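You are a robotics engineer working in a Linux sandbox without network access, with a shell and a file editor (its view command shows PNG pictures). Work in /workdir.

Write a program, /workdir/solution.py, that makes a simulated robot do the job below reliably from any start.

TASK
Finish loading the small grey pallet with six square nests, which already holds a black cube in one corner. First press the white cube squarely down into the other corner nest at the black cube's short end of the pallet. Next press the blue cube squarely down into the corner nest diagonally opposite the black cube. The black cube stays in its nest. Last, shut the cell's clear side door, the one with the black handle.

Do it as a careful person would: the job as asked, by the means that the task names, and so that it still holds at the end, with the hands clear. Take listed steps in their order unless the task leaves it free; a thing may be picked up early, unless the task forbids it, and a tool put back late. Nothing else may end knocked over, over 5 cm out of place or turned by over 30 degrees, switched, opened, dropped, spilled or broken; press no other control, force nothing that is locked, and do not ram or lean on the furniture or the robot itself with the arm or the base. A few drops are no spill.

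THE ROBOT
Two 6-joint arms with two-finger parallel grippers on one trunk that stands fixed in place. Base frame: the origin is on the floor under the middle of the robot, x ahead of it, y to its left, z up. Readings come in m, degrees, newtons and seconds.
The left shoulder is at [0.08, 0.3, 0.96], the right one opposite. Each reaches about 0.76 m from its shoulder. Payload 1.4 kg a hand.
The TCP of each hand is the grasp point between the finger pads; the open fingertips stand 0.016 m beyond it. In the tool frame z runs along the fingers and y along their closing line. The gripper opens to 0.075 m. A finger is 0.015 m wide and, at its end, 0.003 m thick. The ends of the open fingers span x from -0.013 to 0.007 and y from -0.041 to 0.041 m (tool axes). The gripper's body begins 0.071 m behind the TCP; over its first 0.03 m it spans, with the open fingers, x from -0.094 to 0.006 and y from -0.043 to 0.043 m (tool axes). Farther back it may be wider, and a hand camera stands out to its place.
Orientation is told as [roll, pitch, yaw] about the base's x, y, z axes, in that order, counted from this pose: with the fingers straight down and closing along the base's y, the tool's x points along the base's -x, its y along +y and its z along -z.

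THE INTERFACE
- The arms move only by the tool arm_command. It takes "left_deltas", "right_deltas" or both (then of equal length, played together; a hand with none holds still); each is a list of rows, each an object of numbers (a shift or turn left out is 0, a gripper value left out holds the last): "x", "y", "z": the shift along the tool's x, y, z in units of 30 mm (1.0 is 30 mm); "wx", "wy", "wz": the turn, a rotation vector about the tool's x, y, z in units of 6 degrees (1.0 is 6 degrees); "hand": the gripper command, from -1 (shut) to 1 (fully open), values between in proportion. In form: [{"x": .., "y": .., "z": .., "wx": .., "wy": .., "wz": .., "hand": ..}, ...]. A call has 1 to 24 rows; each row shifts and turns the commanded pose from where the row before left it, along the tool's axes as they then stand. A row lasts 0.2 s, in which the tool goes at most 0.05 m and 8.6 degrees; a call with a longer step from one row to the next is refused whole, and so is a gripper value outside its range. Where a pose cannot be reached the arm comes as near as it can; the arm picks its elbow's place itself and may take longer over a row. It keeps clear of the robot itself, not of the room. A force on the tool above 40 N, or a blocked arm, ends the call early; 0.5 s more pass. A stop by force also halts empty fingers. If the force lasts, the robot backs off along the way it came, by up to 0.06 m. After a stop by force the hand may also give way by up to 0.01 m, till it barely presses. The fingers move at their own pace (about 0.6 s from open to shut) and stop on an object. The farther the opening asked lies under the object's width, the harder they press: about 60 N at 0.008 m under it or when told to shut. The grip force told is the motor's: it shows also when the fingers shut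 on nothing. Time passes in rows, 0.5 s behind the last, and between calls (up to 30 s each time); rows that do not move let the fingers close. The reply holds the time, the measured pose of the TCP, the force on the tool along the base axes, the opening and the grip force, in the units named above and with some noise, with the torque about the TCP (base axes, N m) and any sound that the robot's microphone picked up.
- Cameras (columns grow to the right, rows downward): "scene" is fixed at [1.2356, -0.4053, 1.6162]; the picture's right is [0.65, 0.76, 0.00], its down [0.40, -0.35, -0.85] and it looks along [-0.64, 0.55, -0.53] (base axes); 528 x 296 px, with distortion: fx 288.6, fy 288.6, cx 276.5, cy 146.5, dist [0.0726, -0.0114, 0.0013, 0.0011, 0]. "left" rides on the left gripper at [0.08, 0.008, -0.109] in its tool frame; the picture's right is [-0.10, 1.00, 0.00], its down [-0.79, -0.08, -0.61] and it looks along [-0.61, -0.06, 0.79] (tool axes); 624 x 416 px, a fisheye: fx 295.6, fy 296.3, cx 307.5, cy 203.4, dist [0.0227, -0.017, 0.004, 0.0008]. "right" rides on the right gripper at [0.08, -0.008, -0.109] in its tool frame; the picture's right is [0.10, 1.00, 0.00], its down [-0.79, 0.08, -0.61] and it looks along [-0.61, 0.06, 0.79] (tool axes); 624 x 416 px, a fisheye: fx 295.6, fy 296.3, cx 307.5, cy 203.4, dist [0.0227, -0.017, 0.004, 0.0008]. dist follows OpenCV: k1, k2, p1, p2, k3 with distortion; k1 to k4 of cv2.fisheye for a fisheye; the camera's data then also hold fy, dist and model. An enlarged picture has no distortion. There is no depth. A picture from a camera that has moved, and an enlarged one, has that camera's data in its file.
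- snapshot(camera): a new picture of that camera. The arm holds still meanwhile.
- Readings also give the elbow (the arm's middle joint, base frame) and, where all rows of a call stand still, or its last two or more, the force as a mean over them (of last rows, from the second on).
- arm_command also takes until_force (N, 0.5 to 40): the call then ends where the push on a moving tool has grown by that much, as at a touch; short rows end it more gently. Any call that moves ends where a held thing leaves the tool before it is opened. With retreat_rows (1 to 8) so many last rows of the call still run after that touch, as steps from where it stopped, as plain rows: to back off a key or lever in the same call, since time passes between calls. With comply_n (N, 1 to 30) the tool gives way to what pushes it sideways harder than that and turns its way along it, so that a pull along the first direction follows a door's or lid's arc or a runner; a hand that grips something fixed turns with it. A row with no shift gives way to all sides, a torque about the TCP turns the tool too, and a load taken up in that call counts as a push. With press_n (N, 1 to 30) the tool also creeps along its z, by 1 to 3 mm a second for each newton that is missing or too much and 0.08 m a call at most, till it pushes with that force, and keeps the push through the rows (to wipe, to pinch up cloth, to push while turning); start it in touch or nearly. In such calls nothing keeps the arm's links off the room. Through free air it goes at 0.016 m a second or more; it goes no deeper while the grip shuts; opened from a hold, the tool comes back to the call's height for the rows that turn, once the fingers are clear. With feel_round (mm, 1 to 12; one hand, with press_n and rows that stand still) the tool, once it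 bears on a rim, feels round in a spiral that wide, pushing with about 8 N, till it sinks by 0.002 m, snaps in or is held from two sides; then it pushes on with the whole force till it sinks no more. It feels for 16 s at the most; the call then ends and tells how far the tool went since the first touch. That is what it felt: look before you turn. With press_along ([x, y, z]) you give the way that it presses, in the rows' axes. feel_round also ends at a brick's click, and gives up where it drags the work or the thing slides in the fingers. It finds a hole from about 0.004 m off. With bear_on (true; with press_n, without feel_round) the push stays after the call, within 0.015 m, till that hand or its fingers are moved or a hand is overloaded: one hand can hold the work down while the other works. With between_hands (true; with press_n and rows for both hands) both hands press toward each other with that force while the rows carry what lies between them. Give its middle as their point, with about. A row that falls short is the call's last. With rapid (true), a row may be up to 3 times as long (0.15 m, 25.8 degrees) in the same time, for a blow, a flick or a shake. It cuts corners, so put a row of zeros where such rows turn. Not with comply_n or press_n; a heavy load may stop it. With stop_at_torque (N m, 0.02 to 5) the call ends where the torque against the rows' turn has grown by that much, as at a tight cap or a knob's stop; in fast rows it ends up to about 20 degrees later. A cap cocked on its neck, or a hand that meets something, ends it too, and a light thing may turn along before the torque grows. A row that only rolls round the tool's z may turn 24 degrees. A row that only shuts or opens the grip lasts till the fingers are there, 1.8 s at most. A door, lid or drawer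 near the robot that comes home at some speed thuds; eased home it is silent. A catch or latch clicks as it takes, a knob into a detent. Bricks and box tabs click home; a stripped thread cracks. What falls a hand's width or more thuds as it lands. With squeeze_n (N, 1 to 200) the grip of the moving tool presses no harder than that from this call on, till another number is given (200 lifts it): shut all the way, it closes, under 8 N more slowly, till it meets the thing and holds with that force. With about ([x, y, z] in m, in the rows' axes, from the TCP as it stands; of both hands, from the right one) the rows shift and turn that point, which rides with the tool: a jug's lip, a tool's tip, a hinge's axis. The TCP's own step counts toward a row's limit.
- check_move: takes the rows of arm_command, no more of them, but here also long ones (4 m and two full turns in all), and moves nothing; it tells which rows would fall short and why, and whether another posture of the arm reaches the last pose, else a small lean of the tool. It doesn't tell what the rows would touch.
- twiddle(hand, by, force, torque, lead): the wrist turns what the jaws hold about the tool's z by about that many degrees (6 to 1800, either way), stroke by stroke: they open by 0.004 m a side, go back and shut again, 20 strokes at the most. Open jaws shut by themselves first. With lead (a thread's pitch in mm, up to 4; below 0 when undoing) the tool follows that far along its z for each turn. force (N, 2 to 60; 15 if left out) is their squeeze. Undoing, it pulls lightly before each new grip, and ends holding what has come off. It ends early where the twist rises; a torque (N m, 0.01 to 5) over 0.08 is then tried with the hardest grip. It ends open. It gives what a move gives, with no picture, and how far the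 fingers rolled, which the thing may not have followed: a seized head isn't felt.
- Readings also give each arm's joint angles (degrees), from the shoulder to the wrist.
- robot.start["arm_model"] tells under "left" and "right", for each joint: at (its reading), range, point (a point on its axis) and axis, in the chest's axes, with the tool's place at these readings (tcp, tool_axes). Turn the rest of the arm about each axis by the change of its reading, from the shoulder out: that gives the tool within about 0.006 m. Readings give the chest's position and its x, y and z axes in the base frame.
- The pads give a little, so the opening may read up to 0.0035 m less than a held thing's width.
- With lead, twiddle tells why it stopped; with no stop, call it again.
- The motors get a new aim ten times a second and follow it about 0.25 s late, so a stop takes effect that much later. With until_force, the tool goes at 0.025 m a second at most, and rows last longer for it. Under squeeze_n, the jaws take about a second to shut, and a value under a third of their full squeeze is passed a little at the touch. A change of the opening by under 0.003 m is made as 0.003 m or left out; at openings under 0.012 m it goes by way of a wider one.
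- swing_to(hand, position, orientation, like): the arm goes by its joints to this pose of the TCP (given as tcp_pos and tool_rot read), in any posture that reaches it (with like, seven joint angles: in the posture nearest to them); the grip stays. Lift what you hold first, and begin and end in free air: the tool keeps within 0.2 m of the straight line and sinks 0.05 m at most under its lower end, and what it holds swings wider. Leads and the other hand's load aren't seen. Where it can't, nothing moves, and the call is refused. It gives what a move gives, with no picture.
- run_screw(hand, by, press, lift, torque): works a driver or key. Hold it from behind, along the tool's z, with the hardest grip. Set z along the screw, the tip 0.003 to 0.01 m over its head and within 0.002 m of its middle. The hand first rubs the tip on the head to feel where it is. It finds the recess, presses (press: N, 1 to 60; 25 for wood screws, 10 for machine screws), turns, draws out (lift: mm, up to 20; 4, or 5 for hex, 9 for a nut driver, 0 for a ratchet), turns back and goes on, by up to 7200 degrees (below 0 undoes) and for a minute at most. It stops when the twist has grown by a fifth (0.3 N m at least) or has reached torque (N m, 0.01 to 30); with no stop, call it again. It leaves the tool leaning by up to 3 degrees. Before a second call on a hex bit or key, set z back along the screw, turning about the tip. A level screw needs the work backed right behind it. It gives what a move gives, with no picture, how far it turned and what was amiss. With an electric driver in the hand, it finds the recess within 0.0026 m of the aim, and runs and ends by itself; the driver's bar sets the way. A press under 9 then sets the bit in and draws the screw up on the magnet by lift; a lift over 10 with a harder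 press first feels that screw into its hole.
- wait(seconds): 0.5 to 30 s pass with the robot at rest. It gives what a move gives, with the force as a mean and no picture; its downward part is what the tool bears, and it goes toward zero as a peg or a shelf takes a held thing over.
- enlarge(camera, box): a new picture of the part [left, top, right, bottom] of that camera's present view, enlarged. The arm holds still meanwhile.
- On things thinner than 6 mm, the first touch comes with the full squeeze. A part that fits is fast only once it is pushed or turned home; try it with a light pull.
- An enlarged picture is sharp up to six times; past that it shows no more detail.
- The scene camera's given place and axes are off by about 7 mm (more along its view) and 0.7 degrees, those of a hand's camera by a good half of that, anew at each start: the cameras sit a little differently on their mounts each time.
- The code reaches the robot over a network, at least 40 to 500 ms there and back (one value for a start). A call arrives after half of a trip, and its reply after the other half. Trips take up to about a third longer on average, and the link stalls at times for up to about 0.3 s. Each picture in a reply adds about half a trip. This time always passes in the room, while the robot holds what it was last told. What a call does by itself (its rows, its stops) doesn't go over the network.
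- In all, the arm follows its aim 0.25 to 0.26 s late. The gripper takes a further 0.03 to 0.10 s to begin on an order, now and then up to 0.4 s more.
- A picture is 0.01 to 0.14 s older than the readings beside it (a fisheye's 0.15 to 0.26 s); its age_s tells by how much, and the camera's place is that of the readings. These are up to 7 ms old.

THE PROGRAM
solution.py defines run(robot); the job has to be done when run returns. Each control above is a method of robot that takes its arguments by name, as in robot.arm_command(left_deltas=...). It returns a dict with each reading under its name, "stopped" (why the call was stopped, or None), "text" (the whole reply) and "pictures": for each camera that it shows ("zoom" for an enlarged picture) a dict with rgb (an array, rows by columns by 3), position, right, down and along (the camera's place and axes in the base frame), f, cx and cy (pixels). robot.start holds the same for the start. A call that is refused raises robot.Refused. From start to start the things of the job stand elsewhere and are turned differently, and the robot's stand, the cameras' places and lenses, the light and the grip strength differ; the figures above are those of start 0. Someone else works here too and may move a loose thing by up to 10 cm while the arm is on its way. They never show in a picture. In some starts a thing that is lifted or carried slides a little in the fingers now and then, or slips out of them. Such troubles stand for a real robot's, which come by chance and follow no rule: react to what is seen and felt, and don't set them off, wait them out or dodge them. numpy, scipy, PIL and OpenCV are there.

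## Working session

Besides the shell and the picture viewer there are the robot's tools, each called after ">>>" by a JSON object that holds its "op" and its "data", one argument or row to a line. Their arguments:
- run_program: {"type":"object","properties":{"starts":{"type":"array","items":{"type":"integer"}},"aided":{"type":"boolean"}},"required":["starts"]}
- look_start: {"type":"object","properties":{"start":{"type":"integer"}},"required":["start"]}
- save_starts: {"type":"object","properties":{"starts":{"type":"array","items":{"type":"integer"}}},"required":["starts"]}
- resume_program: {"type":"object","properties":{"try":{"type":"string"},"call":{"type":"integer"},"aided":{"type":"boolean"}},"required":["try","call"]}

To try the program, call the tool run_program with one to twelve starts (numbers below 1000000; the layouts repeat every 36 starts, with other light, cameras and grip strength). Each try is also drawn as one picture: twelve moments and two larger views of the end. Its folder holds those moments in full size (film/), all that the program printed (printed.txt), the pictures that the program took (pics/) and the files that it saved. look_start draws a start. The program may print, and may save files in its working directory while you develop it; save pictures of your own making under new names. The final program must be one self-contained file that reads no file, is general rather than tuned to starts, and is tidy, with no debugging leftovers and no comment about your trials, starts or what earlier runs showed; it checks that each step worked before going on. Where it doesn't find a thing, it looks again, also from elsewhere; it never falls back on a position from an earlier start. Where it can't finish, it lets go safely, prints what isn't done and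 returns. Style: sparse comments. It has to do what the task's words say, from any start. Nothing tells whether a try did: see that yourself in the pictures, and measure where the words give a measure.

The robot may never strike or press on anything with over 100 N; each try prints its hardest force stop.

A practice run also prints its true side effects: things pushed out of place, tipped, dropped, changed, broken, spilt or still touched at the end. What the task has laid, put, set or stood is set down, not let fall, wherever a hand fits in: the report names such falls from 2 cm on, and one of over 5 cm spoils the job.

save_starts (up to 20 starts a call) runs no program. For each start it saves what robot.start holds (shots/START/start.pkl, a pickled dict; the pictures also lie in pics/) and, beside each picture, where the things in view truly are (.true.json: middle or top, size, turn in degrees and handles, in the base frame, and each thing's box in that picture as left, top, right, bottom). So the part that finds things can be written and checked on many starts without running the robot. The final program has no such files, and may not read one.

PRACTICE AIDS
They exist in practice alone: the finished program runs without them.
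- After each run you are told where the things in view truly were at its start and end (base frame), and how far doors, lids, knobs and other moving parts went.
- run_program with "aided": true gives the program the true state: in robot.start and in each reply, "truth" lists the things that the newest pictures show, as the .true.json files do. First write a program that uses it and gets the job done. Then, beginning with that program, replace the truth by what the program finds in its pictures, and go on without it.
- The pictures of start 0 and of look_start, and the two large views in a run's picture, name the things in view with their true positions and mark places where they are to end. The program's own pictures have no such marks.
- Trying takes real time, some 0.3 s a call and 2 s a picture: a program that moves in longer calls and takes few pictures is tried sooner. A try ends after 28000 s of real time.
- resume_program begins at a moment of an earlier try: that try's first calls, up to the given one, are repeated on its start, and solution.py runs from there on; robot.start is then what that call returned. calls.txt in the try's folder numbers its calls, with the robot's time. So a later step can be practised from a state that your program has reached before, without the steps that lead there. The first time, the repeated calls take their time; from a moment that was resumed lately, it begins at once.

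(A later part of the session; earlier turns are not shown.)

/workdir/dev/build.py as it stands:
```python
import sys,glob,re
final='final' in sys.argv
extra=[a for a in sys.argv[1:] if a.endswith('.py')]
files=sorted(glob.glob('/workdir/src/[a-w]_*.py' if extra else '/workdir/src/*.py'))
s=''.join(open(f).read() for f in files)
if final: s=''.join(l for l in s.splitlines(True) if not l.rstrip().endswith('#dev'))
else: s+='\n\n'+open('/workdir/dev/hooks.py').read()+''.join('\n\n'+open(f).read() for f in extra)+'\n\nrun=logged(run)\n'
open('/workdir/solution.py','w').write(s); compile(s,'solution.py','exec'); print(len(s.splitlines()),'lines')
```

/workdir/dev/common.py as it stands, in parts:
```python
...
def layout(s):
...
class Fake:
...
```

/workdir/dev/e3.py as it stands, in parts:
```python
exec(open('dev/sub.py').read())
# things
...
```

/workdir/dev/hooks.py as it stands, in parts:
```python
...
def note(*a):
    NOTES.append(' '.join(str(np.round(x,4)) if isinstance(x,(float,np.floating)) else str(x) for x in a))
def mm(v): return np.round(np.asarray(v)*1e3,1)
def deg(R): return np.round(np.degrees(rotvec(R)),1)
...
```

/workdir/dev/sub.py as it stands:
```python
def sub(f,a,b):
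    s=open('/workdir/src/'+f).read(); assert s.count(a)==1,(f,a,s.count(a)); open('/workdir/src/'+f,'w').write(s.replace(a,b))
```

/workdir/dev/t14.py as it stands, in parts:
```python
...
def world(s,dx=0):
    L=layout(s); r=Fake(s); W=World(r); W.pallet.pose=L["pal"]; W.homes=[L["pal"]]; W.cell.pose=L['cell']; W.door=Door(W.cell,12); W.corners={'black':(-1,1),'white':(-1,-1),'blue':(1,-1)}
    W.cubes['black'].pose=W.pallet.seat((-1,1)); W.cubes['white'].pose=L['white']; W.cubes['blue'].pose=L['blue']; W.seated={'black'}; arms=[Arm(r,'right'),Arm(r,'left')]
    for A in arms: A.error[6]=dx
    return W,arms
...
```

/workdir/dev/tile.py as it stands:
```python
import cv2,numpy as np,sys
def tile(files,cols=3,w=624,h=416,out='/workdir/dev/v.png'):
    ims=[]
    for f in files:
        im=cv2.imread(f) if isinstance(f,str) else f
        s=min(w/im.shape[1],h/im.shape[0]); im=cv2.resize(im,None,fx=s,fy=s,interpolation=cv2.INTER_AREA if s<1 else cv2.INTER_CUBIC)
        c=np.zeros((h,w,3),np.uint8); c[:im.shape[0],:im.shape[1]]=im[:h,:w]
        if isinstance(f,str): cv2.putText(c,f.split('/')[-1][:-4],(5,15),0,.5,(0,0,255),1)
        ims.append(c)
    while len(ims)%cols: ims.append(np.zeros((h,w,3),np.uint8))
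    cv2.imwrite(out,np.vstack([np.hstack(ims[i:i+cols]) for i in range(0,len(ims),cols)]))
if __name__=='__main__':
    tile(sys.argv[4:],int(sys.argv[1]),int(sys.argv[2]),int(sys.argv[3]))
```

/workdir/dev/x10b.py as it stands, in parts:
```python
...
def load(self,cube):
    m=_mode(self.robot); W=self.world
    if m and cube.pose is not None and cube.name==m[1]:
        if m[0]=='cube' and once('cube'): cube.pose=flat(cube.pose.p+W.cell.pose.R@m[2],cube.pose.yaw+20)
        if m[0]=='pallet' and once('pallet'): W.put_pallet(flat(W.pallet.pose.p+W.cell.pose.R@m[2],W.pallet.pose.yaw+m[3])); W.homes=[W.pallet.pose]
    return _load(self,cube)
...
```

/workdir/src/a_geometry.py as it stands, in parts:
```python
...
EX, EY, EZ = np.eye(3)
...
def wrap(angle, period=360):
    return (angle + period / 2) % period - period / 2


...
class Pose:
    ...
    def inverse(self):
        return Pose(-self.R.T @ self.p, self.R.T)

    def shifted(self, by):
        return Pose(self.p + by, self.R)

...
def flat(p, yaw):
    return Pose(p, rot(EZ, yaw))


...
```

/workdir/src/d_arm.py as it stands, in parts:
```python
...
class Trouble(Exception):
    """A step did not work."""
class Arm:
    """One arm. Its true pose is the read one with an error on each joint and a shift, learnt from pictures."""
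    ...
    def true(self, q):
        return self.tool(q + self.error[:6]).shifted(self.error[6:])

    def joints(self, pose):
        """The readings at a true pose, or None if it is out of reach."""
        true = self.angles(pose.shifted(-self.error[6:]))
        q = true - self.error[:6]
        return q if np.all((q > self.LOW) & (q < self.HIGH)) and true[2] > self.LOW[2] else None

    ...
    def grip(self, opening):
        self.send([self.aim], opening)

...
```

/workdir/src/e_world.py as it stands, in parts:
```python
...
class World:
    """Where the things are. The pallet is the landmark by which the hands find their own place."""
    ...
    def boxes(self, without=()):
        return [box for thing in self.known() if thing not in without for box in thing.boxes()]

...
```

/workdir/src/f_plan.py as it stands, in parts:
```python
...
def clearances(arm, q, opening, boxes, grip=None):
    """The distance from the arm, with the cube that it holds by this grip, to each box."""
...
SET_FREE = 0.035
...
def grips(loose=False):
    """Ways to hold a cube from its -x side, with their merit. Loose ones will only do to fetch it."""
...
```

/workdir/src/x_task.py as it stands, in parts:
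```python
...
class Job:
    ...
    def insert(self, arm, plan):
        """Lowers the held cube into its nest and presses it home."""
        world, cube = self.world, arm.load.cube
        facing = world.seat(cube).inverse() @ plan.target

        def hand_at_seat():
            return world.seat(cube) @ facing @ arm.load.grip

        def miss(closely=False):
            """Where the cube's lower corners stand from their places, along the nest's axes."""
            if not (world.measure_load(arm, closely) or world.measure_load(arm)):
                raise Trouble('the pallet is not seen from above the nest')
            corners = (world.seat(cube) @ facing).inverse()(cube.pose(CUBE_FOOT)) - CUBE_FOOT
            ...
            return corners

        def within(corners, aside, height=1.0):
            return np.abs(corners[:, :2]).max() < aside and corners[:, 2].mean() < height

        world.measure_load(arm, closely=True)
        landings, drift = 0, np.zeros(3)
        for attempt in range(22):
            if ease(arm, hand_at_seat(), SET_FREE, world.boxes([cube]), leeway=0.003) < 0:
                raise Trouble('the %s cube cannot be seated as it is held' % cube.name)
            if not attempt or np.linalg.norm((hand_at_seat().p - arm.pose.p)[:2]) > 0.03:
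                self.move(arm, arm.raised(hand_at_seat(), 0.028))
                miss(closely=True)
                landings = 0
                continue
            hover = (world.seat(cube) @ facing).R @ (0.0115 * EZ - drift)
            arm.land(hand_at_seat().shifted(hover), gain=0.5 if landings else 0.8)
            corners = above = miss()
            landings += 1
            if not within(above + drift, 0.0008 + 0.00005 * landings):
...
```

```bash
cd /workdir && grep -v "colour" runs/031_start15/notes.txt | sed -n '/^press/,/not seen in/p' | sed -n '/\[67\]/,$p' | head -60 | cut -c1-200; echo; grep -v colour runs/031_start6/notes.txt | sed -n '/\[42\]/,/TROUBLE/p' | cut -c1-200; cat dev/inject.py; ls runs/031_start15/ runs/031_start15/pics | head -80
```

```text
  [67] snapshot right
  lock 0.86 d [ 1.1 -1.4 -0.5] [-0.1  0.   0.2] spread 2.6 0.4
  fit blue 0.17 [-0.9 -1.2 -2.5] [ 1.8  1.1 -1.1]
  fit blue 1.00 [ 0.4  0.3 -0.2] [ 0.  -0.   3.9]
  fit blue 0.22 [-0.4  0.8 -0.4] [-0.   0.   3.8]
  [68] enlarge right
  fit blue 0.87 [-0.8 -0.2  0.4] [ 0.8 -0.9  0.4]
== plan blue 2.0 direct ('right', 3.1, 53, (7, 24, 53))
route 8.0 (0.048, 0, 0)
  [71] snapshot right
  lock 0.92 d [-0.5  2.1 -0.1] [-0.3  0.   0.2] spread 2.5 0.5
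  fit blue 0.88 [ 0.5 -0.2 -0. ] [-0.  -0.   0.9]
take miss [-27.2  13.6  45.1] room 6.1 [-0.5 -0.1 -0.5] trim [-0.09 -0.27  0.37 -0.44 -0.12 -0.08] e 64.0
  [73] snapshot right
  lock 0.97 d [ 0.9 -0.4  0.1] [ 0.1  0.  -0.1] spread 2.6 0.4
  fit blue 0.82 [ 0.6 -0.3 -0.1] [0.  0.1 0.3]
  [74] enlarge right
  fit blue 0.85 [-0.1  0.4  0.4] [-0.  -0.  -0.6]
take miss [ 0.4  0.1 18.9] room 6.4 [ 0.2 -0.5  0.3] trim [-0.09  0.15 -0.22  0.18 -0.15 -0.03] e 60.0
  [76] snapshot right
  lock 0.97 d [ 0.2  0.1 -0.1] [-0.   0.1 -0. ] spread 2.4 0.4
  fit blue 0.92 [-0.  -0.5 -0.1] [-0.   0.   0.2]
take miss [ 0.3  0.9 -0.8] room 6.6 [ 0.2 -0.3  0.1] trim [-0.09  0.15 -0.22  0.18 -0.15 -0.03] e 63.0
width 23.9
  [78] snapshot right
  lock 0.97 d [-0.3  0.2  0.3] [ 0. -0. -0.] spread 2.2 0.4
  bores 0.22 [ 0.   0.1 -0. ]
  [79] enlarge right
  fit blue 0.47 [0.2 1.  0.2] [ 0.  -0.  -0.1]
TROUBLE the blue cube is not seen in the fingers
press [-5.2 -1.   6.7]
  [123] snapshot right
  lock 0.92 d [-1.6  2.1 -0.4] [0.  0.1 0.1] spread 2.6 0.4
  fit blue 0.85 [ 0.6  0.5 -0.1] [0.4 0.  0.5]
  [124] enlarge right
  fit blue 0.72 [-0.   0.4  0.2] [ 0.4 -0.8  0.5]
  seat blue [ 0.2 -1.1  0.1] [-1.1  0.   1. ]
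route 20.2 (0.048, 0, 0)
  [127] snapshot right
  lock 0.95 d [ 0.7 -0.1  1.9] [-0.1 -0.2 -0.2] spread 3.7 0.5
cell [0.   0.68 0.91 0.91 0.92 0.91 0.94 0.91 0.92] [586.9  78.2 880. ] -45.1343
  fit white 0.80 [ 0.1 -0.1  0. ] [ 0.   0.  -0.1]
  fit blue 0.79 [-0.  -0.1  0. ] [ 0.   0.  -0.2]
  fit black 0.94 [ 0.  -0.1  0. ] [ 0.   0.  -0.1]
route 107.5 (0.048, 0, 0)
route 284.2 (0.048, 0, 0)
  [130] snapshot left
  lock 0.71 d [ 4.1  1.9 -2.1] [-0.6  0.8  0.4] spread 12.0 4
door [ 0.64 11.8 ] 1.0 11.8884 [40. 43. 42.] 175.0
route 38.9 (0.048, 0, 0)
  [135] !! None ['left_mean force: [-5.87, 0.79, 0.29]', 'right_mean force: [2.02, 0.35, 1.16]', "left joints allow a turn about the tool's z of: [100.0, -130.0]", 'heard: click']
push 2.0 -0.3 [-4.5  0.  -0.6]
push 1.5 -0.5 [-3.1  0.5 -0.4]
push 1.0 -0.6 [-4.9  1.1 -0.9]
push 0.5 -0.5 [-4.9  1.5  0.4]
push 0.0 0.9 [-8.3  1.  -0.2]
push -0.5 6.5 [-10.6   5.    1.1]
route 18.6 (0.048, 0, 0)
  [144] snapshot left
  lock 0.73 d [ 4.3  8.1 -5.2] [ 0.7 -0.2 -0.5] spread 9.1 0.7

  [42] snapshot right
  lock 0.89 d [-0.5  0.4  0.2] [ 0.3 -0.1  0. ] spread 5.0 0.6
  fit blue 0.94 [ 1.7 -1.4  0.2] [-0.   0.   1.2]
take miss [-29.3  -9.1  42.2] room 10.3 [ 0.3  0.2 -1.2] trim [-0.05  0.22 -0.68  0.31 -0.27 -0.21] e 65.0
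  [44] snapshot right
  fit blue 0.74 [-1.8  1.6  0.6] [-0.   0.  -0.8]
  [45] enlarge right
  fit blue 0.77 [-1.1 -0.3  0.6] [-0.1 -0.1  0.2]
take miss [ 2.6 -1.1 13.3] room 10.3 [-0.   0.2  0.7] trim [-0.03  0.11 -0.74  0.31 -0.36 -0.12] e 53.0
  [47] snapshot right
  fit blue 0.69 [ 1.3  0.3 -0.6] [-0.  0. -1.]
take miss [-0.3 -1.4 21.1] room 10.3 [-0.1 -0.3  0.7] trim [ 0.01  0.1  -0.39  0.1  -0.3  -0.13] e 55.0
  [49] snapshot right
  fit blue 1.00 [ 0.7  0.4 -0. ] [-0.  -0.  -0.2]
take miss [-1.7 -1.1 -2.5] room 10.3 [-0.   0.2  1. ] trim [ 0.01  0.1  -0.39  0.1  -0.3  -0.13] e 58.0
width 24.1
  [51] snapshot right
  bores 1.00 [0.  0.  0.3]
  [52] enlarge right
  fit blue 0.87 [-0.8 -0.1  0.6] [-0.  -0.  -0.1]
TROUBLE the blue cube cannot be seated as it is held
import sys,pickle,numpy as np,subprocess
M=eval(sys.argv[1]); D={str(np.round(pickle.load(open(f'/workdir/shots/{s}/start.pkl','rb'))['right_tcp_pos'],4).tolist()):m for s,m in M.items()}
open('/workdir/dev/x10b.py','w').write(open('/workdir/dev/x10.py').read().replace('__MODES__',repr(D)))
subprocess.run('python3 dev/build.py src/x_task.py dev/x10b.py',shell=True)
runs/031_start15/:
calls.txt
film
film.png
notes.txt
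pics
printed.txt
rec.pkl
solution.py

runs/031_start15/pics:
000_left.json
000_left.png
000_right.json
000_right.png
000_scene.json
000_scene.png
004_scene.json
004_scene.png
005_zoom.json
005_zoom.png
007_right.json
007_right.png
012_right.json
012_right.png
015_right.json
015_right.png
016_zoom.json
016_zoom.png
018_right.json
018_right.png
020_right.json
020_right.png
021_zoom.json
021_zoom.png
024_right.json
024_right.png
025_zoom.json
025_zoom.png
027_right.json
027_right.png
030_right.json
030_right.png
032_right.json
032_right.png
035_right.json
035_right.png
044_right.json
044_right.png
045_zoom.json
045_zoom.png
049_right.json
049_right.png
051_right.json
051_right.png
053_zoom.json
053_zoom.png
055_right.json
055_right.png
058_right.json
058_right.png
060_right.json
060_right.png
062_right.json
062_right.png
063_zoom.json
063_zoom.png
066_right.json
066_right.png
067_zoom.json
067_zoom.png
069_right.json
069_right.png
072_right.json
072_right.png
074_right.json
074_right.png
083_right.json
083_right.png
084_zoom.json
```

```bash
cd /workdir && cat dev/x10.py; cat dev/ov.py; cat runs/031_start15/printed.txt; ls runs/031_start15/pics | grep png | tr '\n' ' '
```

```text
MODES=__MODES__
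def _mode(robot): return MODES.get(str(np.round(robot.start['right_tcp_pos'],4).tolist()))
_done=set()
def once(key):
    if key in _done: return False
    _done.add(key); note('TROUBLE injected',key); print('injected',key); return True
_load,_insert,_move=Job.load,Job.insert,Job.move
def load(self,cube):
    m=_mode(self.robot); W=self.world
    if m and cube.pose is not None and cube.name==m[1]:
        if m[0]=='cube' and once('cube'): cube.pose=flat(cube.pose.p+W.cell.pose.R@m[2],cube.pose.yaw+20)
        if m[0]=='pallet' and once('pallet'): W.put_pallet(flat(W.pallet.pose.p+W.cell.pose.R@m[2],W.pallet.pose.yaw+m[3])); W.homes=[W.pallet.pose]
    return _load(self,cube)
def move(self,arm,goal):
    m=_mode(self.robot); W=self.world
    if m and arm.load and arm.load.cube.name==m[1]:
        if m[0]=='drop' and once('drop'):
            _move(self,arm,arm.raised(goal.shifted(W.cell.pose.R@m[2]),0)); arm.grip(0.034); arm.grip(0.034); arm.go([arm.raised(arm.pose,0.012)]); arm.grip(0); arm.aim,arm.aim_lost=arm.read,True; raise Trouble('slipped out')
        if m[0]=='carry' and once('carry'):
            d=W.cell.pose.R@m[2]; W.put_pallet(flat(W.pallet.pose.p+d,W.pallet.pose.yaw)); W.homes=[W.pallet.pose]; goal=arm.raised(goal.shifted(d),0)
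        if m[0]=='slide' and once('slide'): arm.load.grip=Pose(m[2],rot(EY,m[3]))@arm.load.grip
    return _move(self,arm,goal)
Job.load,Job.move=load,move
"""ov.py RUN kind [cols w h] picture numbers: overlays"""
exec(open('/workdir/dev/common.py').read())
run,kind=sys.argv[1:3]; cols,w,h=map(int,sys.argv[3:6]); ns=list(map(int,sys.argv[6:])); R=recs(run); ims=[]
if not ns:
    for n in sorted({r['n'] for r in R}):
        rr=[r for r in R if r['n']==n]; print(n,picfile(run,n).split('/')[-1],' '.join('%s%s:%s'%(r['f'][:6],r['cube'][0][:2] if r['cube'] else '',round(r['r'],2) if isinstance(r['r'],float) else r['r']) for r in rr[:4]))
for n in ns:
    rr=[r for r in R if r['n']==n and (kind!='cube' or r['f']=='fit_cube')]
    r=max(rr,key=lambda r:r['r']) if kind=='cube' else rr[-1]; v,W=restore(run,r)
    if kind=='cube': C=W.cubes[r['cube'][0]]; S=max(1,int(400/(v.scale(C.pose.p)*.05))); im=draw(v,[C],S,W.known(),crop=v.scale(C.pose.p)*.012)
    else: im=draw(v,W.known(),2,crop=30 if kind=='crop' else None)
    im=np.ascontiguousarray(im); cv2.putText(im,str(n),(5,25),0,.8,(0,0,255),2); ims.append(im)
if ims: tile(ims,cols,w,h)
injected pallet
Setback: the blue cube is not seen in the fingers
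Done.
Traceback (most recent call last):
  File "solution.py", line 1439, in inner
    pickle.dump(REC,open('rec.pkl','wb'))
    ~~~~~~~~~~~^^^^^^^^^^^^^^^^^^^^^^^^^^
_pickle.PicklingError: Can't pickle <class '<run_path>.Pallet'>: import of module '<run_path>' failed
000_left.png 000_right.png 000_scene.png 004_scene.png 005_zoom.png 007_right.png 012_right.png 015_right.png 016_zoom.png 018_right.png 020_right.png 021_zoom.png 024_right.png 025_zoom.png 027_right.png 030_right.png 032_right.png 035_right.png 044_right.png 045_zoom.png 049_right.png 051_right.png 053_zoom.png 055_right.png 058_right.png 060_right.png 062_right.png 063_zoom.png 066_right.png 067_zoom.png 069_right.png 072_right.png 074_right.png 083_right.png 084_zoom.png 088_right.png 090_right.png 091_zoom.png 094_right.png 096_right.png 097_zoom.png 099_right.png 102_right.png 113_right.png 116_right.png 119_right.png 120_zoom.png 122_right.png 124_right.png 127_right.png 128_zoom.png 130_right.png 131_zoom.png 133_right.png 136_right.png 138_right.png 140_right.png 148_right.png 149_zoom.png 153_right.png 156_left.png 173_left.png 
```

```bash
cd /workdir && cat > dev/m.py <<'E'
import sys,cv2,numpy as np,glob
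run,cols,w=sys.argv[1],int(sys.argv[2]),int(sys.argv[3]); ims=[]
for n in sys.argv[4:]:
    f=glob.glob('/workdir/runs/%s/pics/%03d_*.png'%(run,int(n)))[0]; im=cv2.imread(f); h=w*2//3
    s=min(w/im.shape[1],h/im.shape[0]); im=cv2.resize(im,None,fx=s,fy=s,interpolation=cv2.INTER_AREA); c=np.zeros((h,w,3),np.uint8); c[:im.shape[0],:im.shape[1]]=im[:h,:w]
    cv2.putText(c,n,(5,25),0,.8,(0,0,255),2); ims.append(c)
while len(ims)%cols: ims.append(ims[0]*0)
cv2.imwrite('/workdir/dev/v.png',np.vstack([np.hstack(ims[i:i+cols]) for i in range(0,len(ims),cols)]))
E
python3 dev/m.py 031_start15 3 520 49 66 74 83 96 97
```

```text
(no output)
```

View /workdir/dev/v.png

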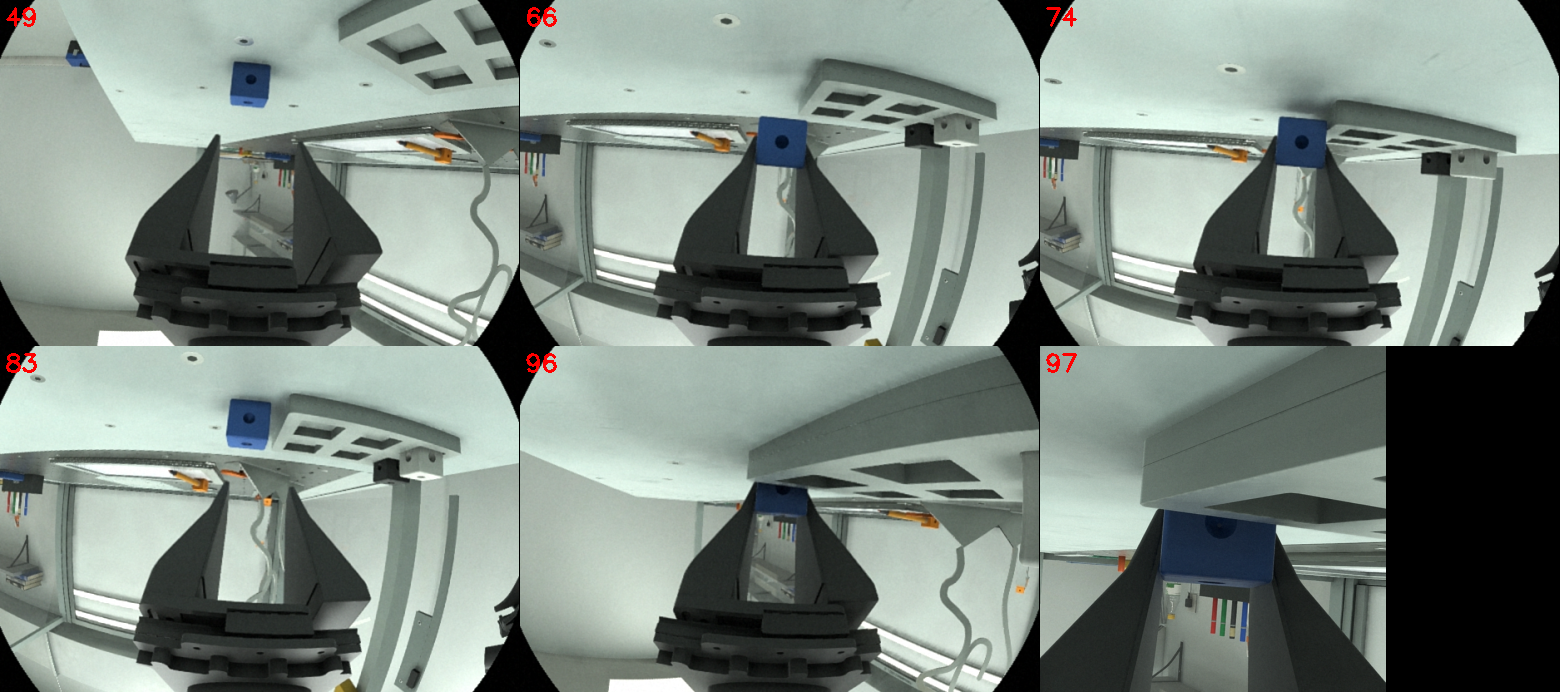

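```bash
cd /workdir && cat dev/x10b.py | head -2; python3 - <<'E'
import json,glob
for f in glob.glob('/workdir/shots/15/pics/*scene*.true.json')+glob.glob('/workdir/shots/15/*scene*.true.json'):
    for t in json.load(open(f)) if isinstance(json.load(open(f)),list) else json.load(open(f)).get('things',[]): print(t)
E
grep "search pallet\|^black\|^cell" runs/031_start15/notes.txt; cat dev/common.py
```

```text
MODES={'[0.3978, -0.3029, 0.8829]': ('cube', 'white', [0.02, -0.08, 0]), '[0.3978, -0.3026, 0.8842]': ('cube', 'blue', [-0.02, -0.09, 0]), '[0.3977, -0.303, 0.8845]': ('carry', 'white', [0.04, -0.05, 0]), '[0.397, -0.3003, 0.8843]': ('pallet', 'blue', [0.042, 0, 0], 0), '[0.3975, -0.3, 0.8846]': ('drop', 'white', [0.007, 0.001, -0.008]), '[0.397, -0.2984, 0.8842]': ('drop', 'blue', [0.0, -0.02, -0.008]), '[0.3991, -0.3018, 0.8843]': ('drop', 'white', [-0.024, 0, -0.008]), '[0.3982, -0.3023, 0.8843]': ('slide', 'white', [0.002, 0, -0.004], 12)}
def _mode(robot): return MODES.get(str(np.round(robot.start['right_tcp_pos'],4).tolist()))
{'name': 'cube', 'centre': [0.522, -0.025, 0.892], 'size': [0.025, 0.025, 0.025], 'yaw': -87.0, 'tilt': 0, 'foot_top_z': [0.88, 0.905], 'box': [230, 205, 238, 216]}
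{'name': 'pallet front left nest', 'top': [0.557, -0.078, 0.885], 'size': [0.027, 0.027], 'yaw': -45.0}
{'name': 'cube', 'centre': [0.67, -0.23, 0.892], 'size': [0.025, 0.025, 0.025], 'yaw': -115.0, 'tilt': 0, 'foot_top_z': [0.88, 0.905], 'box': [163, 255, 176, 268]}
{'name': 'pallet front right nest', 'top': [0.617, -0.137, 0.885], 'size': [0.027, 0.027], 'yaw': -45.0}
{'name': 'clear guard door', 'centre': [0.797, 0.41, 1.258], 'handles': [[0.518, 0.279, 1.2]], 'moves': 'turns', 'axis': [0.0, 0.0, -1.0], 'pivot': [1.122, 0.62, 0.88], 'now': 12.0, 'shut_open': [0.0, 95.0], 'box': [302, -11, 559, 305]}
{'name': 'cube pallet', 'centre': [0.602, -0.093, 0.886], 'size': [0.13, 0.088, 0.012], 'yaw': -45.0, 'tilt': 0, 'foot_top_z': [0.88, 0.892], 'box': [191, 214, 238, 259]}
{'name': 'cube', 'centre': [0.587, -0.048, 0.897], 'size': [0.025, 0.025, 0.025], 'yaw': -45.0, 'tilt': 0, 'foot_top_z': [0.885, 0.91], 'box': [222, 221, 234, 233]}
{'name': 'pen', 'centre': [0.569, -0.074, 0.615], 'size': [0.011, 0.011, 0.137], 'yaw': -49.0, 'tilt': 90, 'foot_top_z': [0.607, 0.623]}
{'name': 'pen drawer', 'centre': [0.698, -0.177, 0.64], 'handles': [[0.555, -0.322, 0.659]], 'moves': 'slides', 'axis': [-0.71, -0.71, 0.0], 'now': 0.0, 'shut_open': [0.0, 0.4]}
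{'name': 'sticky notes', 'centre': [0.735, -0.24, 0.614], 'size': [0.076, 0.076, 0.01], 'yaw': -40.0, 'tilt': 0, 'foot_top_z': [0.609, 0.619]}
search pallet [0.9  0.57 0.5  0.61 0.57 0.47 0.5  0.4 ] [607.7 -79.7 878.9] 134.7805
black [0.   0.86 0.   0.  ]
cell [0.   0.9  0.93 0.93 0.9  0.9  0.9  0.9  0.93] [583.   88.1 880. ] -44.9811
search pallet [0.84 0.7  0.99 0.54 0.3  0.32 0.3  0.15] [608.8 -85.4 880.8] 134.4891
cell [0.   0.93 0.95 0.93 0.95 0.92 0.94 0.93 0.93] [586.6  78.  880. ] -45.078
cell [0.   0.68 0.91 0.91 0.92 0.91 0.94 0.91 0.92] [586.9  78.2 880. ] -45.1343
import sys,json,glob,pickle,time,os
sys.path.insert(0,'/workdir/dev')
from tile import tile
for _f in sorted(glob.glob('/workdir/src/[a-w]_*.py')): exec(compile(open(_f).read(),_f,'exec'))
np.set_printoptions(precision=4,suppress=True,linewidth=200)
def loadpic(path):
    path=path[:-4] if path.endswith('.png') else path
    c={k:(np.array(v) if isinstance(v,list) else v) for k,v in json.load(open(path+'.json')).items()}; c['rgb']=cv2.imread(path+'.png')[:,:,::-1].copy(); return c
def layout(s):
    s%=36; th={}
    for c in ('scene','right','left'):
        for t in json.load(open(f'/workdir/shots/{s}/pics/000_{c}.true.json'))['things']:
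            th.setdefault((t['name'],tuple(t.get('centre',t.get('top')))),t)
    T=list(th.values())
    door=[t for t in T if 'door' in t['name']][0]; pal=[t for t in T if t['name']=='cube pallet'][0]
    cubes=sorted([t for t in T if t['name']=='cube' and t['centre'][2]<.894],key=lambda t:-t['centre'][1])
    L=dict(pal=flat(pal['centre'][:2]+[.88],pal['yaw']),white=flat(cubes[0]['centre'][:2]+[.8925],cubes[0]['yaw']),blue=flat(cubes[1]['centre'][:2]+[.8925],cubes[1]['yaw']),cell=flat(door['pivot'],-45)@Pose([0,-.77,0]))
    return L
def draw(view,things,S=1,others=(),crop=None):
    im=np.clip(view.rgb[:,:,::-1]*(200/view.level),0,255).astype(np.uint8)
    im[view.hidden>0]=im[view.hidden>0]*.7+np.array([60,0,60])
    im=cv2.resize(im,None,fx=S,fy=S,interpolation=cv2.INTER_CUBIC); allp=[]
    for t in things:
        e=seen_edges(view,t,list(things)+list(others))
        if not len(e.point): continue
        uv,n,sg=e.in_picture(view); sc=view.scale(things[0].pose.p); close=np.clip(0.0003*sc,.8,2)
        off,st=find_edges(view,uv,n,sg,2*close,np.clip(.0012*sc,1.5,6)); allp.append(uv)
        for u,o,s in zip(uv,off,st):
            cv2.circle(im,tuple(np.round(((u+.5)*S-.5)*16).astype(int)),20,(0,200,0) if s>0 and abs(o)<close else (0,0,255),-1,cv2.LINE_AA,4)
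    if crop is not None and allp:
        a=np.vstack(allp); lo=np.maximum((a.min(0)-crop)*S,0).astype(int); hi=((a.max(0)+crop)*S).astype(int); im=im[lo[1]:hi[1],lo[0]:hi[0]]
    return im
exec(open('/workdir/dev/hooks.py').read())
class Fake:
    Refused=Exception
    def __init__(s,start): s.start=pickle.load(open(f'/workdir/shots/{start%36}/start.pkl','rb'))
def recs(run): return pickle.load(open(f'/workdir/runs/{run}/rec.pkl','rb'))
def picfile(run,n): return sorted(f for f in glob.glob(f'/workdir/runs/{run}/pics/*.png') if '/000_' not in f)[n-1]
def restore(run,r,when='after'):
    v=View(loadpic(picfile(run,r['n']))); v.pose=Pose(*r['vp' if when=='after' else 'vp0']); H=v.pose@Pose(*r['hand'][:2]); Fingers(H,r['hand'][2]).mask(v); v.H=H; v.width=r['hand'][2]
    W=World(None); S={k:(None if p is None else Pose(*p)) for k,p in r[when].items()}
    W.pallet.pose,W.cell.pose=S['pallet'],S['cell']
    for k in W.cubes: W.cubes[k].pose=S[k]
    if S['door']: W.door=Door(W.cell,0); W.door.pose=S['door']
    W.seated,W.corners=set(r['seated']),r['corners']; return v,W
```

```bash
cd /workdir && cat > dev/t40.py <<'E'
exec(open('/workdir/dev/common.py').read())
L=layout(6); r=Fake(6); arm=Arm(r,'right'); W=World(r); W.pallet.pose=L['pal']; W.cell.pose=L['cell']
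for c in itertools.product((1,-1),repeat=2):
    seat=W.pallet.seat(c)
    print(c,mm(seat.p))
seat=W.pallet.seat((1,-1))
for m,g in grips():
    if abs(g([0,0,.0158])[0]-.007)>1e-4: continue
    out=[]
    for dz in (0,-.003):
        for q in (90,270):
            P=(seat@flat((0,0,0),q)@g).shifted(dz*EZ); j=arm.joints(P)
            if j is not None: out.append(mm(clearances(arm,j,SET_FREE,W.pallet.boxes()+W.cell.boxes()[:3])))
    print(round(np.degrees(np.arccos(-g.R[2,2]))),mm(g.p),*out)
E
python3 dev/t40.py
```

```text
(1, 1) [ 649.5 -109.8  897.5]
(1, -1) [ 619.8 -139.5  897.5]
(-1, 1) [590.2 -50.5 897.5]
(-1, -1) [560.5 -80.2 897.5]
24 [ 0.6  0.  15.1]
30 [-0.9  0.  14.9]
36 [-2.3  0.  14.6] [  3.7 145.3  15.7 130. ] [  0.7 145.3  12.7 130. ]
41 [-3.4  0.  14.2] [  3.7 150.8  15.7 139.7] [  0.7 150.8  12.7 139.7]
45 [-4.2  0.  13.8] [  3.7 155.6  15.7 147.6] [  0.7 155.6  12.7 147.6]
48 [-4.7  0.  13.4] [  3.7 159.3  15.7 153.5] [  0.7 159.3  12.7 153.5]
51 [-5.3  0.  13. ] [  3.7 163.2  15.7 159.5] [  0.7 163.2  12.7 159.5]
53 [-5.6  0.  12.7] [  3.7 165.9  15.4 163.5] [  0.7 165.9  12.4 163.5]
55 [-5.9  0.  12.4] [  3.7 168.6  10.4 164.8] [  0.7 168.6   7.4 164.8]
57 [-6.3  0.  12.1] [  3.7 171.4   5.3 165. ] [  0.7 171.4   2.3 165. ]
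59 [-6.5  0.  11.7] [  3.7 174.1   0.3 165.3] [  0.7 174.1  -2.7 165.3]
```

```bash
cd /workdir && python3 - <<'E'
exec(open('dev/sub.py').read())
sub('x_task.py',"""        facing = world.seat(cube).inverse() @ plan.target
""","""        facing = flat((0, 0, 0), np.copysign(90, wrap(plan.target.yaw - world.seat(cube).yaw)))
""")
sub('x_task.py',"""leeway=0.003) < 0:
                raise Trouble('the %s cube cannot be seated as it is held' % cube.name)
""","""leeway=0.003) < 0:
                note('no ease', mm(arm.load.grip.p), deg(arm.load.grip.R), arm.joints(hand_at_seat()), arm.joints(hand_at_seat()) is not None and mm(clearances(arm, arm.joints(hand_at_seat()), SET_FREE, world.boxes([cube]))))  #dev
                raise Trouble('the %s cube cannot be seated as it is held' % cube.name)
""")
E
python3 dev/inject.py "{6:('carry','white',[0.04,-0.05,0]), 15:('pallet','blue',[0.042,0,0],0), 7:('pallet','white',[0.0,-0.042,0],0), 13:('pallet','white',[0.05,-0.03,0],25)}"
```

```text
1833 lines
```

>>> {"op": "run_program", "data": {
  "starts": [6,15,7,13,233,246,218]
}}

```text
start 6: the program ran to its end; ended at 191 s after 88 calls; force stops 0; side effects: none; picture: runs/032_start6/film.png
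truly, at the start (base frame, m): cube middle [0.503, -0.019, 0.892], turned 62.0 degrees; pallet front left nest top [0.56, -0.081, 0.885], turned -45.0 degrees; cube middle [0.707, -0.281, 0.892], turned -68.0 degrees; pallet front right nest top [0.619, -0.14, 0.885], turned -45.0 degrees; clear guard door middle [0.797, 0.41, 1.258], turned to 12.0 degrees (shut 0.0, open 95.0); cube pallet middle [0.605, -0.095, 0.886], turned -45.0 degrees; cube middle [0.59, -0.051, 0.897], turned -45.0 degrees; pen middle [0.569, -0.074, 0.615], turned -49.0 degrees; pen drawer middle [0.698, -0.177, 0.64], slid to 0.0 (shut 0.0, open 0.4); sticky notes middle [0.735, -0.24, 0.614], turned -40.0 degrees
truly, at the end (base frame, m): cube middle [0.561, -0.08, 0.897], turned 45.0 degrees; pallet front left nest top [0.56, -0.08, 0.885], turned -45.0 degrees; cube middle [0.621, -0.139, 0.897], turned -45.0 degrees; pallet front right nest top [0.62, -0.14, 0.885], turned -45.0 degrees; clear guard door middle [0.848, 0.347, 1.258], turned to -0.0 degrees (shut 0.0, open 95.0); cube pallet middle [0.605, -0.095, 0.886], turned -45.0 degrees; cube middle [0.59, -0.051, 0.897], turned -45.0 degrees
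truly, parts that move: clear guard door turns from 0 (shut) to 95 (open) degrees: 12 at the start, -0 to 12 on the way, -0 at the end; pen drawer slides from 0 (shut) to 400 (open) mm: 0 at the start, 0 to 0 on the way, 0 at the end; wavy front clamp lever turns from 0 (shut) to 90 (open) degrees: -0 at the start, -0 to -0 on the way, -0 at the end; wavy rear clamp lever turns from 0 (shut) to 90 (open) degrees: -0 at the start, -0 to -0 on the way, -0 at the end; spiral front clamp lever turns from 0 (shut) to 90 (open) degrees: -0 at the start, -0 to -0 on the way, -0 at the end; spiral rear clamp lever turns from 0 (shut) to 90 (open) degrees: -0 at the start, -0 to -0 on the way, -0 at the end; cube drawer slides from 0 (shut) to 400 (open) mm: 0 at the start, 0 to 0 on the way, 0 at the end; main switch turns from 0 (shut) to 90 (open) degrees: 90 at the start, 90 to 90 on the way, 90 at the end
injected carry
Done.

start 15: the program ran to its end; ended at 168 s after 92 calls; force stops 0; side effects: none; picture: runs/032_start15/film.png
truly, at the start (base frame, m): cube middle [0.522, -0.025, 0.892], turned -87.0 degrees; pallet front left nest top [0.557, -0.078, 0.885], turned -45.0 degrees; cube middle [0.67, -0.23, 0.892], turned -115.0 degrees; pallet front right nest top [0.617, -0.137, 0.885], turned -45.0 degrees; clear guard door middle [0.797, 0.41, 1.258], turned to 12.0 degrees (shut 0.0, open 95.0); cube pallet middle [0.602, -0.093, 0.886], turned -45.0 degrees; cube middle [0.587, -0.048, 0.897], turned -45.0 degrees; pen middle [0.569, -0.074, 0.615], turned -49.0 degrees; pen drawer middle [0.698, -0.177, 0.64], slid to 0.0 (shut 0.0, open 0.4); sticky notes middle [0.735, -0.24, 0.614], turned -40.0 degrees
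truly, at the end (base frame, m): cube middle [0.559, -0.077, 0.897], turned -45.0 degrees; pallet front left nest top [0.558, -0.077, 0.885], turned -45.0 degrees; cube middle [0.617, -0.136, 0.897], turned -45.0 degrees; pallet front right nest top [0.617, -0.137, 0.885], turned -45.0 degrees; clear guard door middle [0.848, 0.347, 1.258], turned to -0.0 degrees (shut 0.0, open 95.0); cube pallet middle [0.602, -0.092, 0.886], turned -45.0 degrees; cube middle [0.587, -0.048, 0.897], turned -45.0 degrees
truly, parts that move: clear guard door turns from 0 (shut) to 95 (open) degrees: 12 at the start, -0 to 12 on the way, -0 at the end; pen drawer slides from 0 (shut) to 400 (open) mm: 0 at the start, 0 to 0 on the way, 0 at the end; wavy front clamp lever turns from 0 (shut) to 90 (open) degrees: -0 at the start, -0 to -0 on the way, -0 at the end; wavy rear clamp lever turns from 0 (shut) to 90 (open) degrees: -0 at the start, -0 to -0 on the way, -0 at the end; spiral front clamp lever turns from 0 (shut) to 90 (open) degrees: -0 at the start, -0 to -0 on the way, -0 at the end; spiral rear clamp lever turns from 0 (shut) to 90 (open) degrees: -0 at the start, -0 to -0 on the way, -0 at the end; cube drawer slides from 0 (shut) to 400 (open) mm: 0 at the start, 0 to 0 on the way, 0 at the end
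injected pallet
Done.

start 7: the program ran to its end; ended at 203 s after 106 calls; force stops 0; side effects: none; picture: runs/032_start7/film.png
truly, at the start (base frame, m): cube middle [0.544, 0.011, 0.892], turned 122.0 degrees; pallet front left nest top [0.579, -0.111, 0.885], turned -45.0 degrees; cube middle [0.74, -0.264, 0.892], turned 170.0 degrees; pallet front right nest top [0.639, -0.17, 0.885], turned -45.0 degrees; clear guard door middle [0.797, 0.41, 1.258], turned to 12.0 degrees (shut 0.0, open 95.0); cube pallet middle [0.624, -0.126, 0.886], turned -45.0 degrees; cube middle [0.609, -0.081, 0.897], turned -45.0 degrees; pen middle [0.569, -0.074, 0.615], turned -49.0 degrees; pen drawer middle [0.698, -0.177, 0.64], slid to 0.0 (shut 0.0, open 0.4); sticky notes middle [0.735, -0.24, 0.614], turned -40.0 degrees
truly, at the end (base frame, m): cube middle [0.581, -0.111, 0.897], turned 135.0 degrees; pallet front left nest top [0.579, -0.111, 0.885], turned -45.0 degrees; cube middle [0.64, -0.17, 0.897], turned -135.0 degrees; pallet front right nest top [0.639, -0.17, 0.885], turned -45.0 degrees; clear guard door middle [0.848, 0.347, 1.258], turned to -0.0 degrees (shut 0.0, open 95.0); cube pallet middle [0.624, -0.126, 0.886], turned -45.0 degrees; cube middle [0.609, -0.081, 0.897], turned -45.0 degrees
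truly, parts that move: clear guard door turns from 0 (shut) to 95 (open) degrees: 12 at the start, -0 to 12 on the way, -0 at the end; pen drawer slides from 0 (shut) to 400 (open) mm: 0 at the start, 0 to 0 on the way, 0 at the end; wavy front clamp lever turns from 0 (shut) to 90 (open) degrees: -0 at the start, -0 to -0 on the way, -0 at the end; wavy rear clamp lever turns from 0 (shut) to 90 (open) degrees: -0 at the start, -0 to -0 on the way, -0 at the end; spiral front clamp lever turns from 0 (shut) to 90 (open) degrees: -0 at the start, -0 to -0 on the way, -0 at the end; cube drawer slides from 0 (shut) to 400 (open) mm: 0 at the start, 0 to 0 on the way, 0 at the end; spiral rear clamp lever turns from 0 (shut) to 90 (open) degrees: -0 at the start, -0 to -0 on the way, -0 at the end
injected pallet
Done.

start 13: the program ran to its end; ended at 180 s after 85 calls; force stops 0; side effects: none; picture: runs/032_start13/film.png
truly, at the start (base frame, m): cube middle [0.53, -0.021, 0.892], turned -47.0 degrees; pallet front left nest top [0.561, -0.082, 0.885], turned -45.0 degrees; cube middle [0.713, -0.267, 0.892], turned -82.0 degrees; pallet front right nest top [0.621, -0.141, 0.885], turned -45.0 degrees; clear guard door middle [0.797, 0.41, 1.258], turned to 12.0 degrees (shut 0.0, open 95.0); cube pallet middle [0.606, -0.097, 0.886], turned -45.0 degrees; cube middle [0.591, -0.052, 0.897], turned -45.0 degrees; pen middle [0.569, -0.074, 0.615], turned -49.0 degrees; pen drawer middle [0.698, -0.177, 0.64], slid to 0.0 (shut 0.0, open 0.4); sticky notes middle [0.735, -0.24, 0.614], turned -40.0 degrees
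truly, at the end (base frame, m): cube middle [0.563, -0.082, 0.897], turned -45.0 degrees; pallet front left nest top [0.562, -0.082, 0.885], turned -45.0 degrees; cube middle [0.622, -0.142, 0.897], turned -44.0 degrees; pallet front right nest top [0.621, -0.141, 0.885], turned -45.0 degrees; clear guard door middle [0.848, 0.347, 1.258], turned to -0.0 degrees (shut 0.0, open 95.0); cube pallet middle [0.606, -0.097, 0.886], turned -45.0 degrees
truly, parts that move: clear guard door turns from 0 (shut) to 95 (open) degrees: 12 at the start, -0 to 12 on the way, -0 at the end; pen drawer slides from 0 (shut) to 400 (open) mm: 0 at the start, 0 to 0 on the way, 0 at the end; wavy front clamp lever turns from 0 (shut) to 90 (open) degrees: -0 at the start, -0 to -0 on the way, -0 at the end; wavy rear clamp lever turns from 0 (shut) to 90 (open) degrees: -0 at the start, -0 to -0 on the way, -0 at the end; spiral front clamp lever turns from 0 (shut) to 90 (open) degrees: -0 at the start, -0 to -0 on the way, -0 at the end; cube drawer slides from 0 (shut) to 400 (open) mm: 0 at the start, 0 to 0 on the way, 0 at the end; main switch turns from 0 (shut) to 90 (open) degrees: 90 at the start, 90 to 90 on the way, 90 at the end; spiral rear clamp lever turns from 0 (shut) to 90 (open) degrees: -0 at the start, -0 to -0 on the way, -0 at the end
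injected pallet
Done.

start 233: the program ran to its end; ended at 196 s after 109 calls; force stops 0; side effects: none; picture: runs/032_start233/film.png
truly, at the start (base frame, m): cube middle [0.538, -0.204, 0.892], turned 117.0 degrees; pallet front left nest top [0.611, -0.291, 0.885], turned -45.0 degrees; cube middle [0.697, -0.445, 0.892], turned -50.0 degrees; pallet front right nest top [0.67, -0.351, 0.885], turned -45.0 degrees; clear guard door middle [0.797, 0.198, 1.258], turned to 12.0 degrees (shut 0.0, open 95.0); cube middle [0.641, -0.262, 0.897], turned -45.0 degrees; cube pallet middle [0.655, -0.306, 0.886], turned -45.0 degrees
truly, at the end (base frame, m): cube middle [0.604, -0.275, 0.897], turned 115.0 degrees; pallet front left nest top [0.604, -0.276, 0.885], turned -63.0 degrees; cube middle [0.643, -0.35, 0.897], turned 27.0 degrees; pallet front right nest top [0.642, -0.35, 0.885], turned -63.0 degrees; clear guard door middle [0.848, 0.135, 1.258], turned to -0.0 degrees (shut 0.0, open 95.0); cube pallet middle [0.642, -0.303, 0.886], turned -63.0 degrees; cube middle [0.641, -0.257, 0.897], turned -63.0 degrees
truly, parts that move: clear guard door turns from 0 (shut) to 95 (open) degrees: 12 at the start, -0 to 12 on the way, -0 at the end; wavy front clamp lever turns from 0 (shut) to 90 (open) degrees: -0 at the start, -0 to -0 on the way, -0 at the end; wavy rear clamp lever turns from 0 (shut) to 90 (open) degrees: -0 at the start, -0 to -0 on the way, -0 at the end; spiral front clamp lever turns from 0 (shut) to 90 (open) degrees: -0 at the start, -0 to -0 on the way, -0 at the end; spiral rear clamp lever turns from 0 (shut) to 90 (open) degrees: -0 at the start, -0 to -0 on the way, -0 at the end; pen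 drawer slides from 0 (shut) to 400 (open) mm: 0 at the start, 0 to 0 on the way, 0 at the end; cube drawer slides from 0 (shut) to 400 (open) mm: 0 at the start, 0 to 0 on the way, 0 at the end
Done.

start 246: the program ran to its end; ended at 258 s after 117 calls; force stops 0; side effects: none; picture: runs/032_start246/film.png
truly, at the start (base frame, m): cube middle [0.566, -0.175, 0.892], turned 10.0 degrees; pallet front left nest top [0.612, -0.29, 0.885], turned -45.0 degrees; cube middle [0.677, -0.416, 0.892], turned 67.0 degrees; pallet front right nest top [0.672, -0.349, 0.885], turned -45.0 degrees; clear guard door middle [0.797, 0.198, 1.258], turned to 12.0 degrees (shut 0.0, open 95.0); cube middle [0.642, -0.26, 0.897], turned -45.0 degrees; cube pallet middle [0.657, -0.305, 0.886], turned -45.0 degrees
truly, at the end (base frame, m): cube middle [0.608, -0.274, 0.897], turned 25.0 degrees; pallet front left nest top [0.607, -0.274, 0.885], turned -63.0 degrees; cube middle [0.646, -0.349, 0.897], turned 118.0 degrees; pallet front right nest top [0.646, -0.349, 0.885], turned -63.0 degrees; clear guard door middle [0.848, 0.135, 1.258], turned to -0.0 degrees (shut 0.0, open 95.0); cube pallet middle [0.645, -0.302, 0.886], turned -63.0 degrees; cube middle [0.644, -0.255, 0.897], turned -62.0 degrees
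truly, parts that move: clear guard door turns from 0 (shut) to 95 (open) degrees: 12 at the start, -0 to 12 on the way, -0 at the end; wavy front clamp lever turns from 0 (shut) to 90 (open) degrees: -0 at the start, -0 to -0 on the way, -0 at the end; wavy rear clamp lever turns from 0 (shut) to 90 (open) degrees: -0 at the start, -0 to -0 on the way, -0 at the end; spiral front clamp lever turns from 0 (shut) to 90 (open) degrees: -0 at the start, -0 to -0 on the way, -0 at the end; spiral rear clamp lever turns from 0 (shut) to 90 (open) degrees: -0 at the start, -0 to -0 on the way, -0 at the end; pen drawer slides from 0 (shut) to 400 (open) mm: 0 at the start, 0 to 0 on the way, 0 at the end
Setback: the white cube sits askew in the fingers
Done.

start 218: the program ran to its end; ended at 154 s after 81 calls; force stops 0; side effects: none; picture: runs/032_start218/film.png
truly, at the start (base frame, m): cube middle [0.543, -0.218, 0.892], turned 13.0 degrees; pallet front left nest top [0.566, -0.298, 0.885], turned -45.0 degrees; cube middle [0.704, -0.477, 0.892], turned -10.0 degrees; pallet front right nest top [0.625, -0.358, 0.885], turned -45.0 degrees; clear guard door middle [0.797, 0.198, 1.258], turned to 12.0 degrees (shut 0.0, open 95.0); cube middle [0.595, -0.269, 0.897], turned -45.0 degrees; cube pallet middle [0.61, -0.313, 0.886], turned -45.0 degrees
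truly, at the end (base frame, m): cube middle [0.568, -0.298, 0.897], turned 45.0 degrees; pallet front left nest top [0.566, -0.298, 0.885], turned -45.0 degrees; cube middle [0.627, -0.357, 0.897], turned 45.0 degrees; pallet front right nest top [0.626, -0.358, 0.885], turned -45.0 degrees; clear guard door middle [0.848, 0.135, 1.258], turned to -0.0 degrees (shut 0.0, open 95.0); cube middle [0.596, -0.269, 0.897], turned -45.0 degrees; cube pallet middle [0.611, -0.313, 0.886], turned -45.0 degrees
truly, parts that move: clear guard door turns from 0 (shut) to 95 (open) degrees: 12 at the start, -0 to 12 on the way, -0 at the end; wavy front clamp lever turns from 0 (shut) to 90 (open) degrees: -0 at the start, -0 to -0 on the way, -0 at the end; wavy rear clamp lever turns from 0 (shut) to 90 (open) degrees: -0 at the start, -0 to -0 on the way, -0 at the end; spiral front clamp lever turns from 0 (shut) to 90 (open) degrees: -0 at the start, -0 to -0 on the way, -0 at the end; spiral rear clamp lever turns from 0 (shut) to 90 (open) degrees: -0 at the start, -0 to -0 on the way, -0 at the end; pen drawer slides from 0 (shut) to 400 (open) mm: 0 at the start, 0 to 0 on the way, 0 at the end; cube drawer slides from 0 (shut) to 400 (open) mm: 0 at the start, 0 to 0 on the way, 0 at the end
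Done.
```

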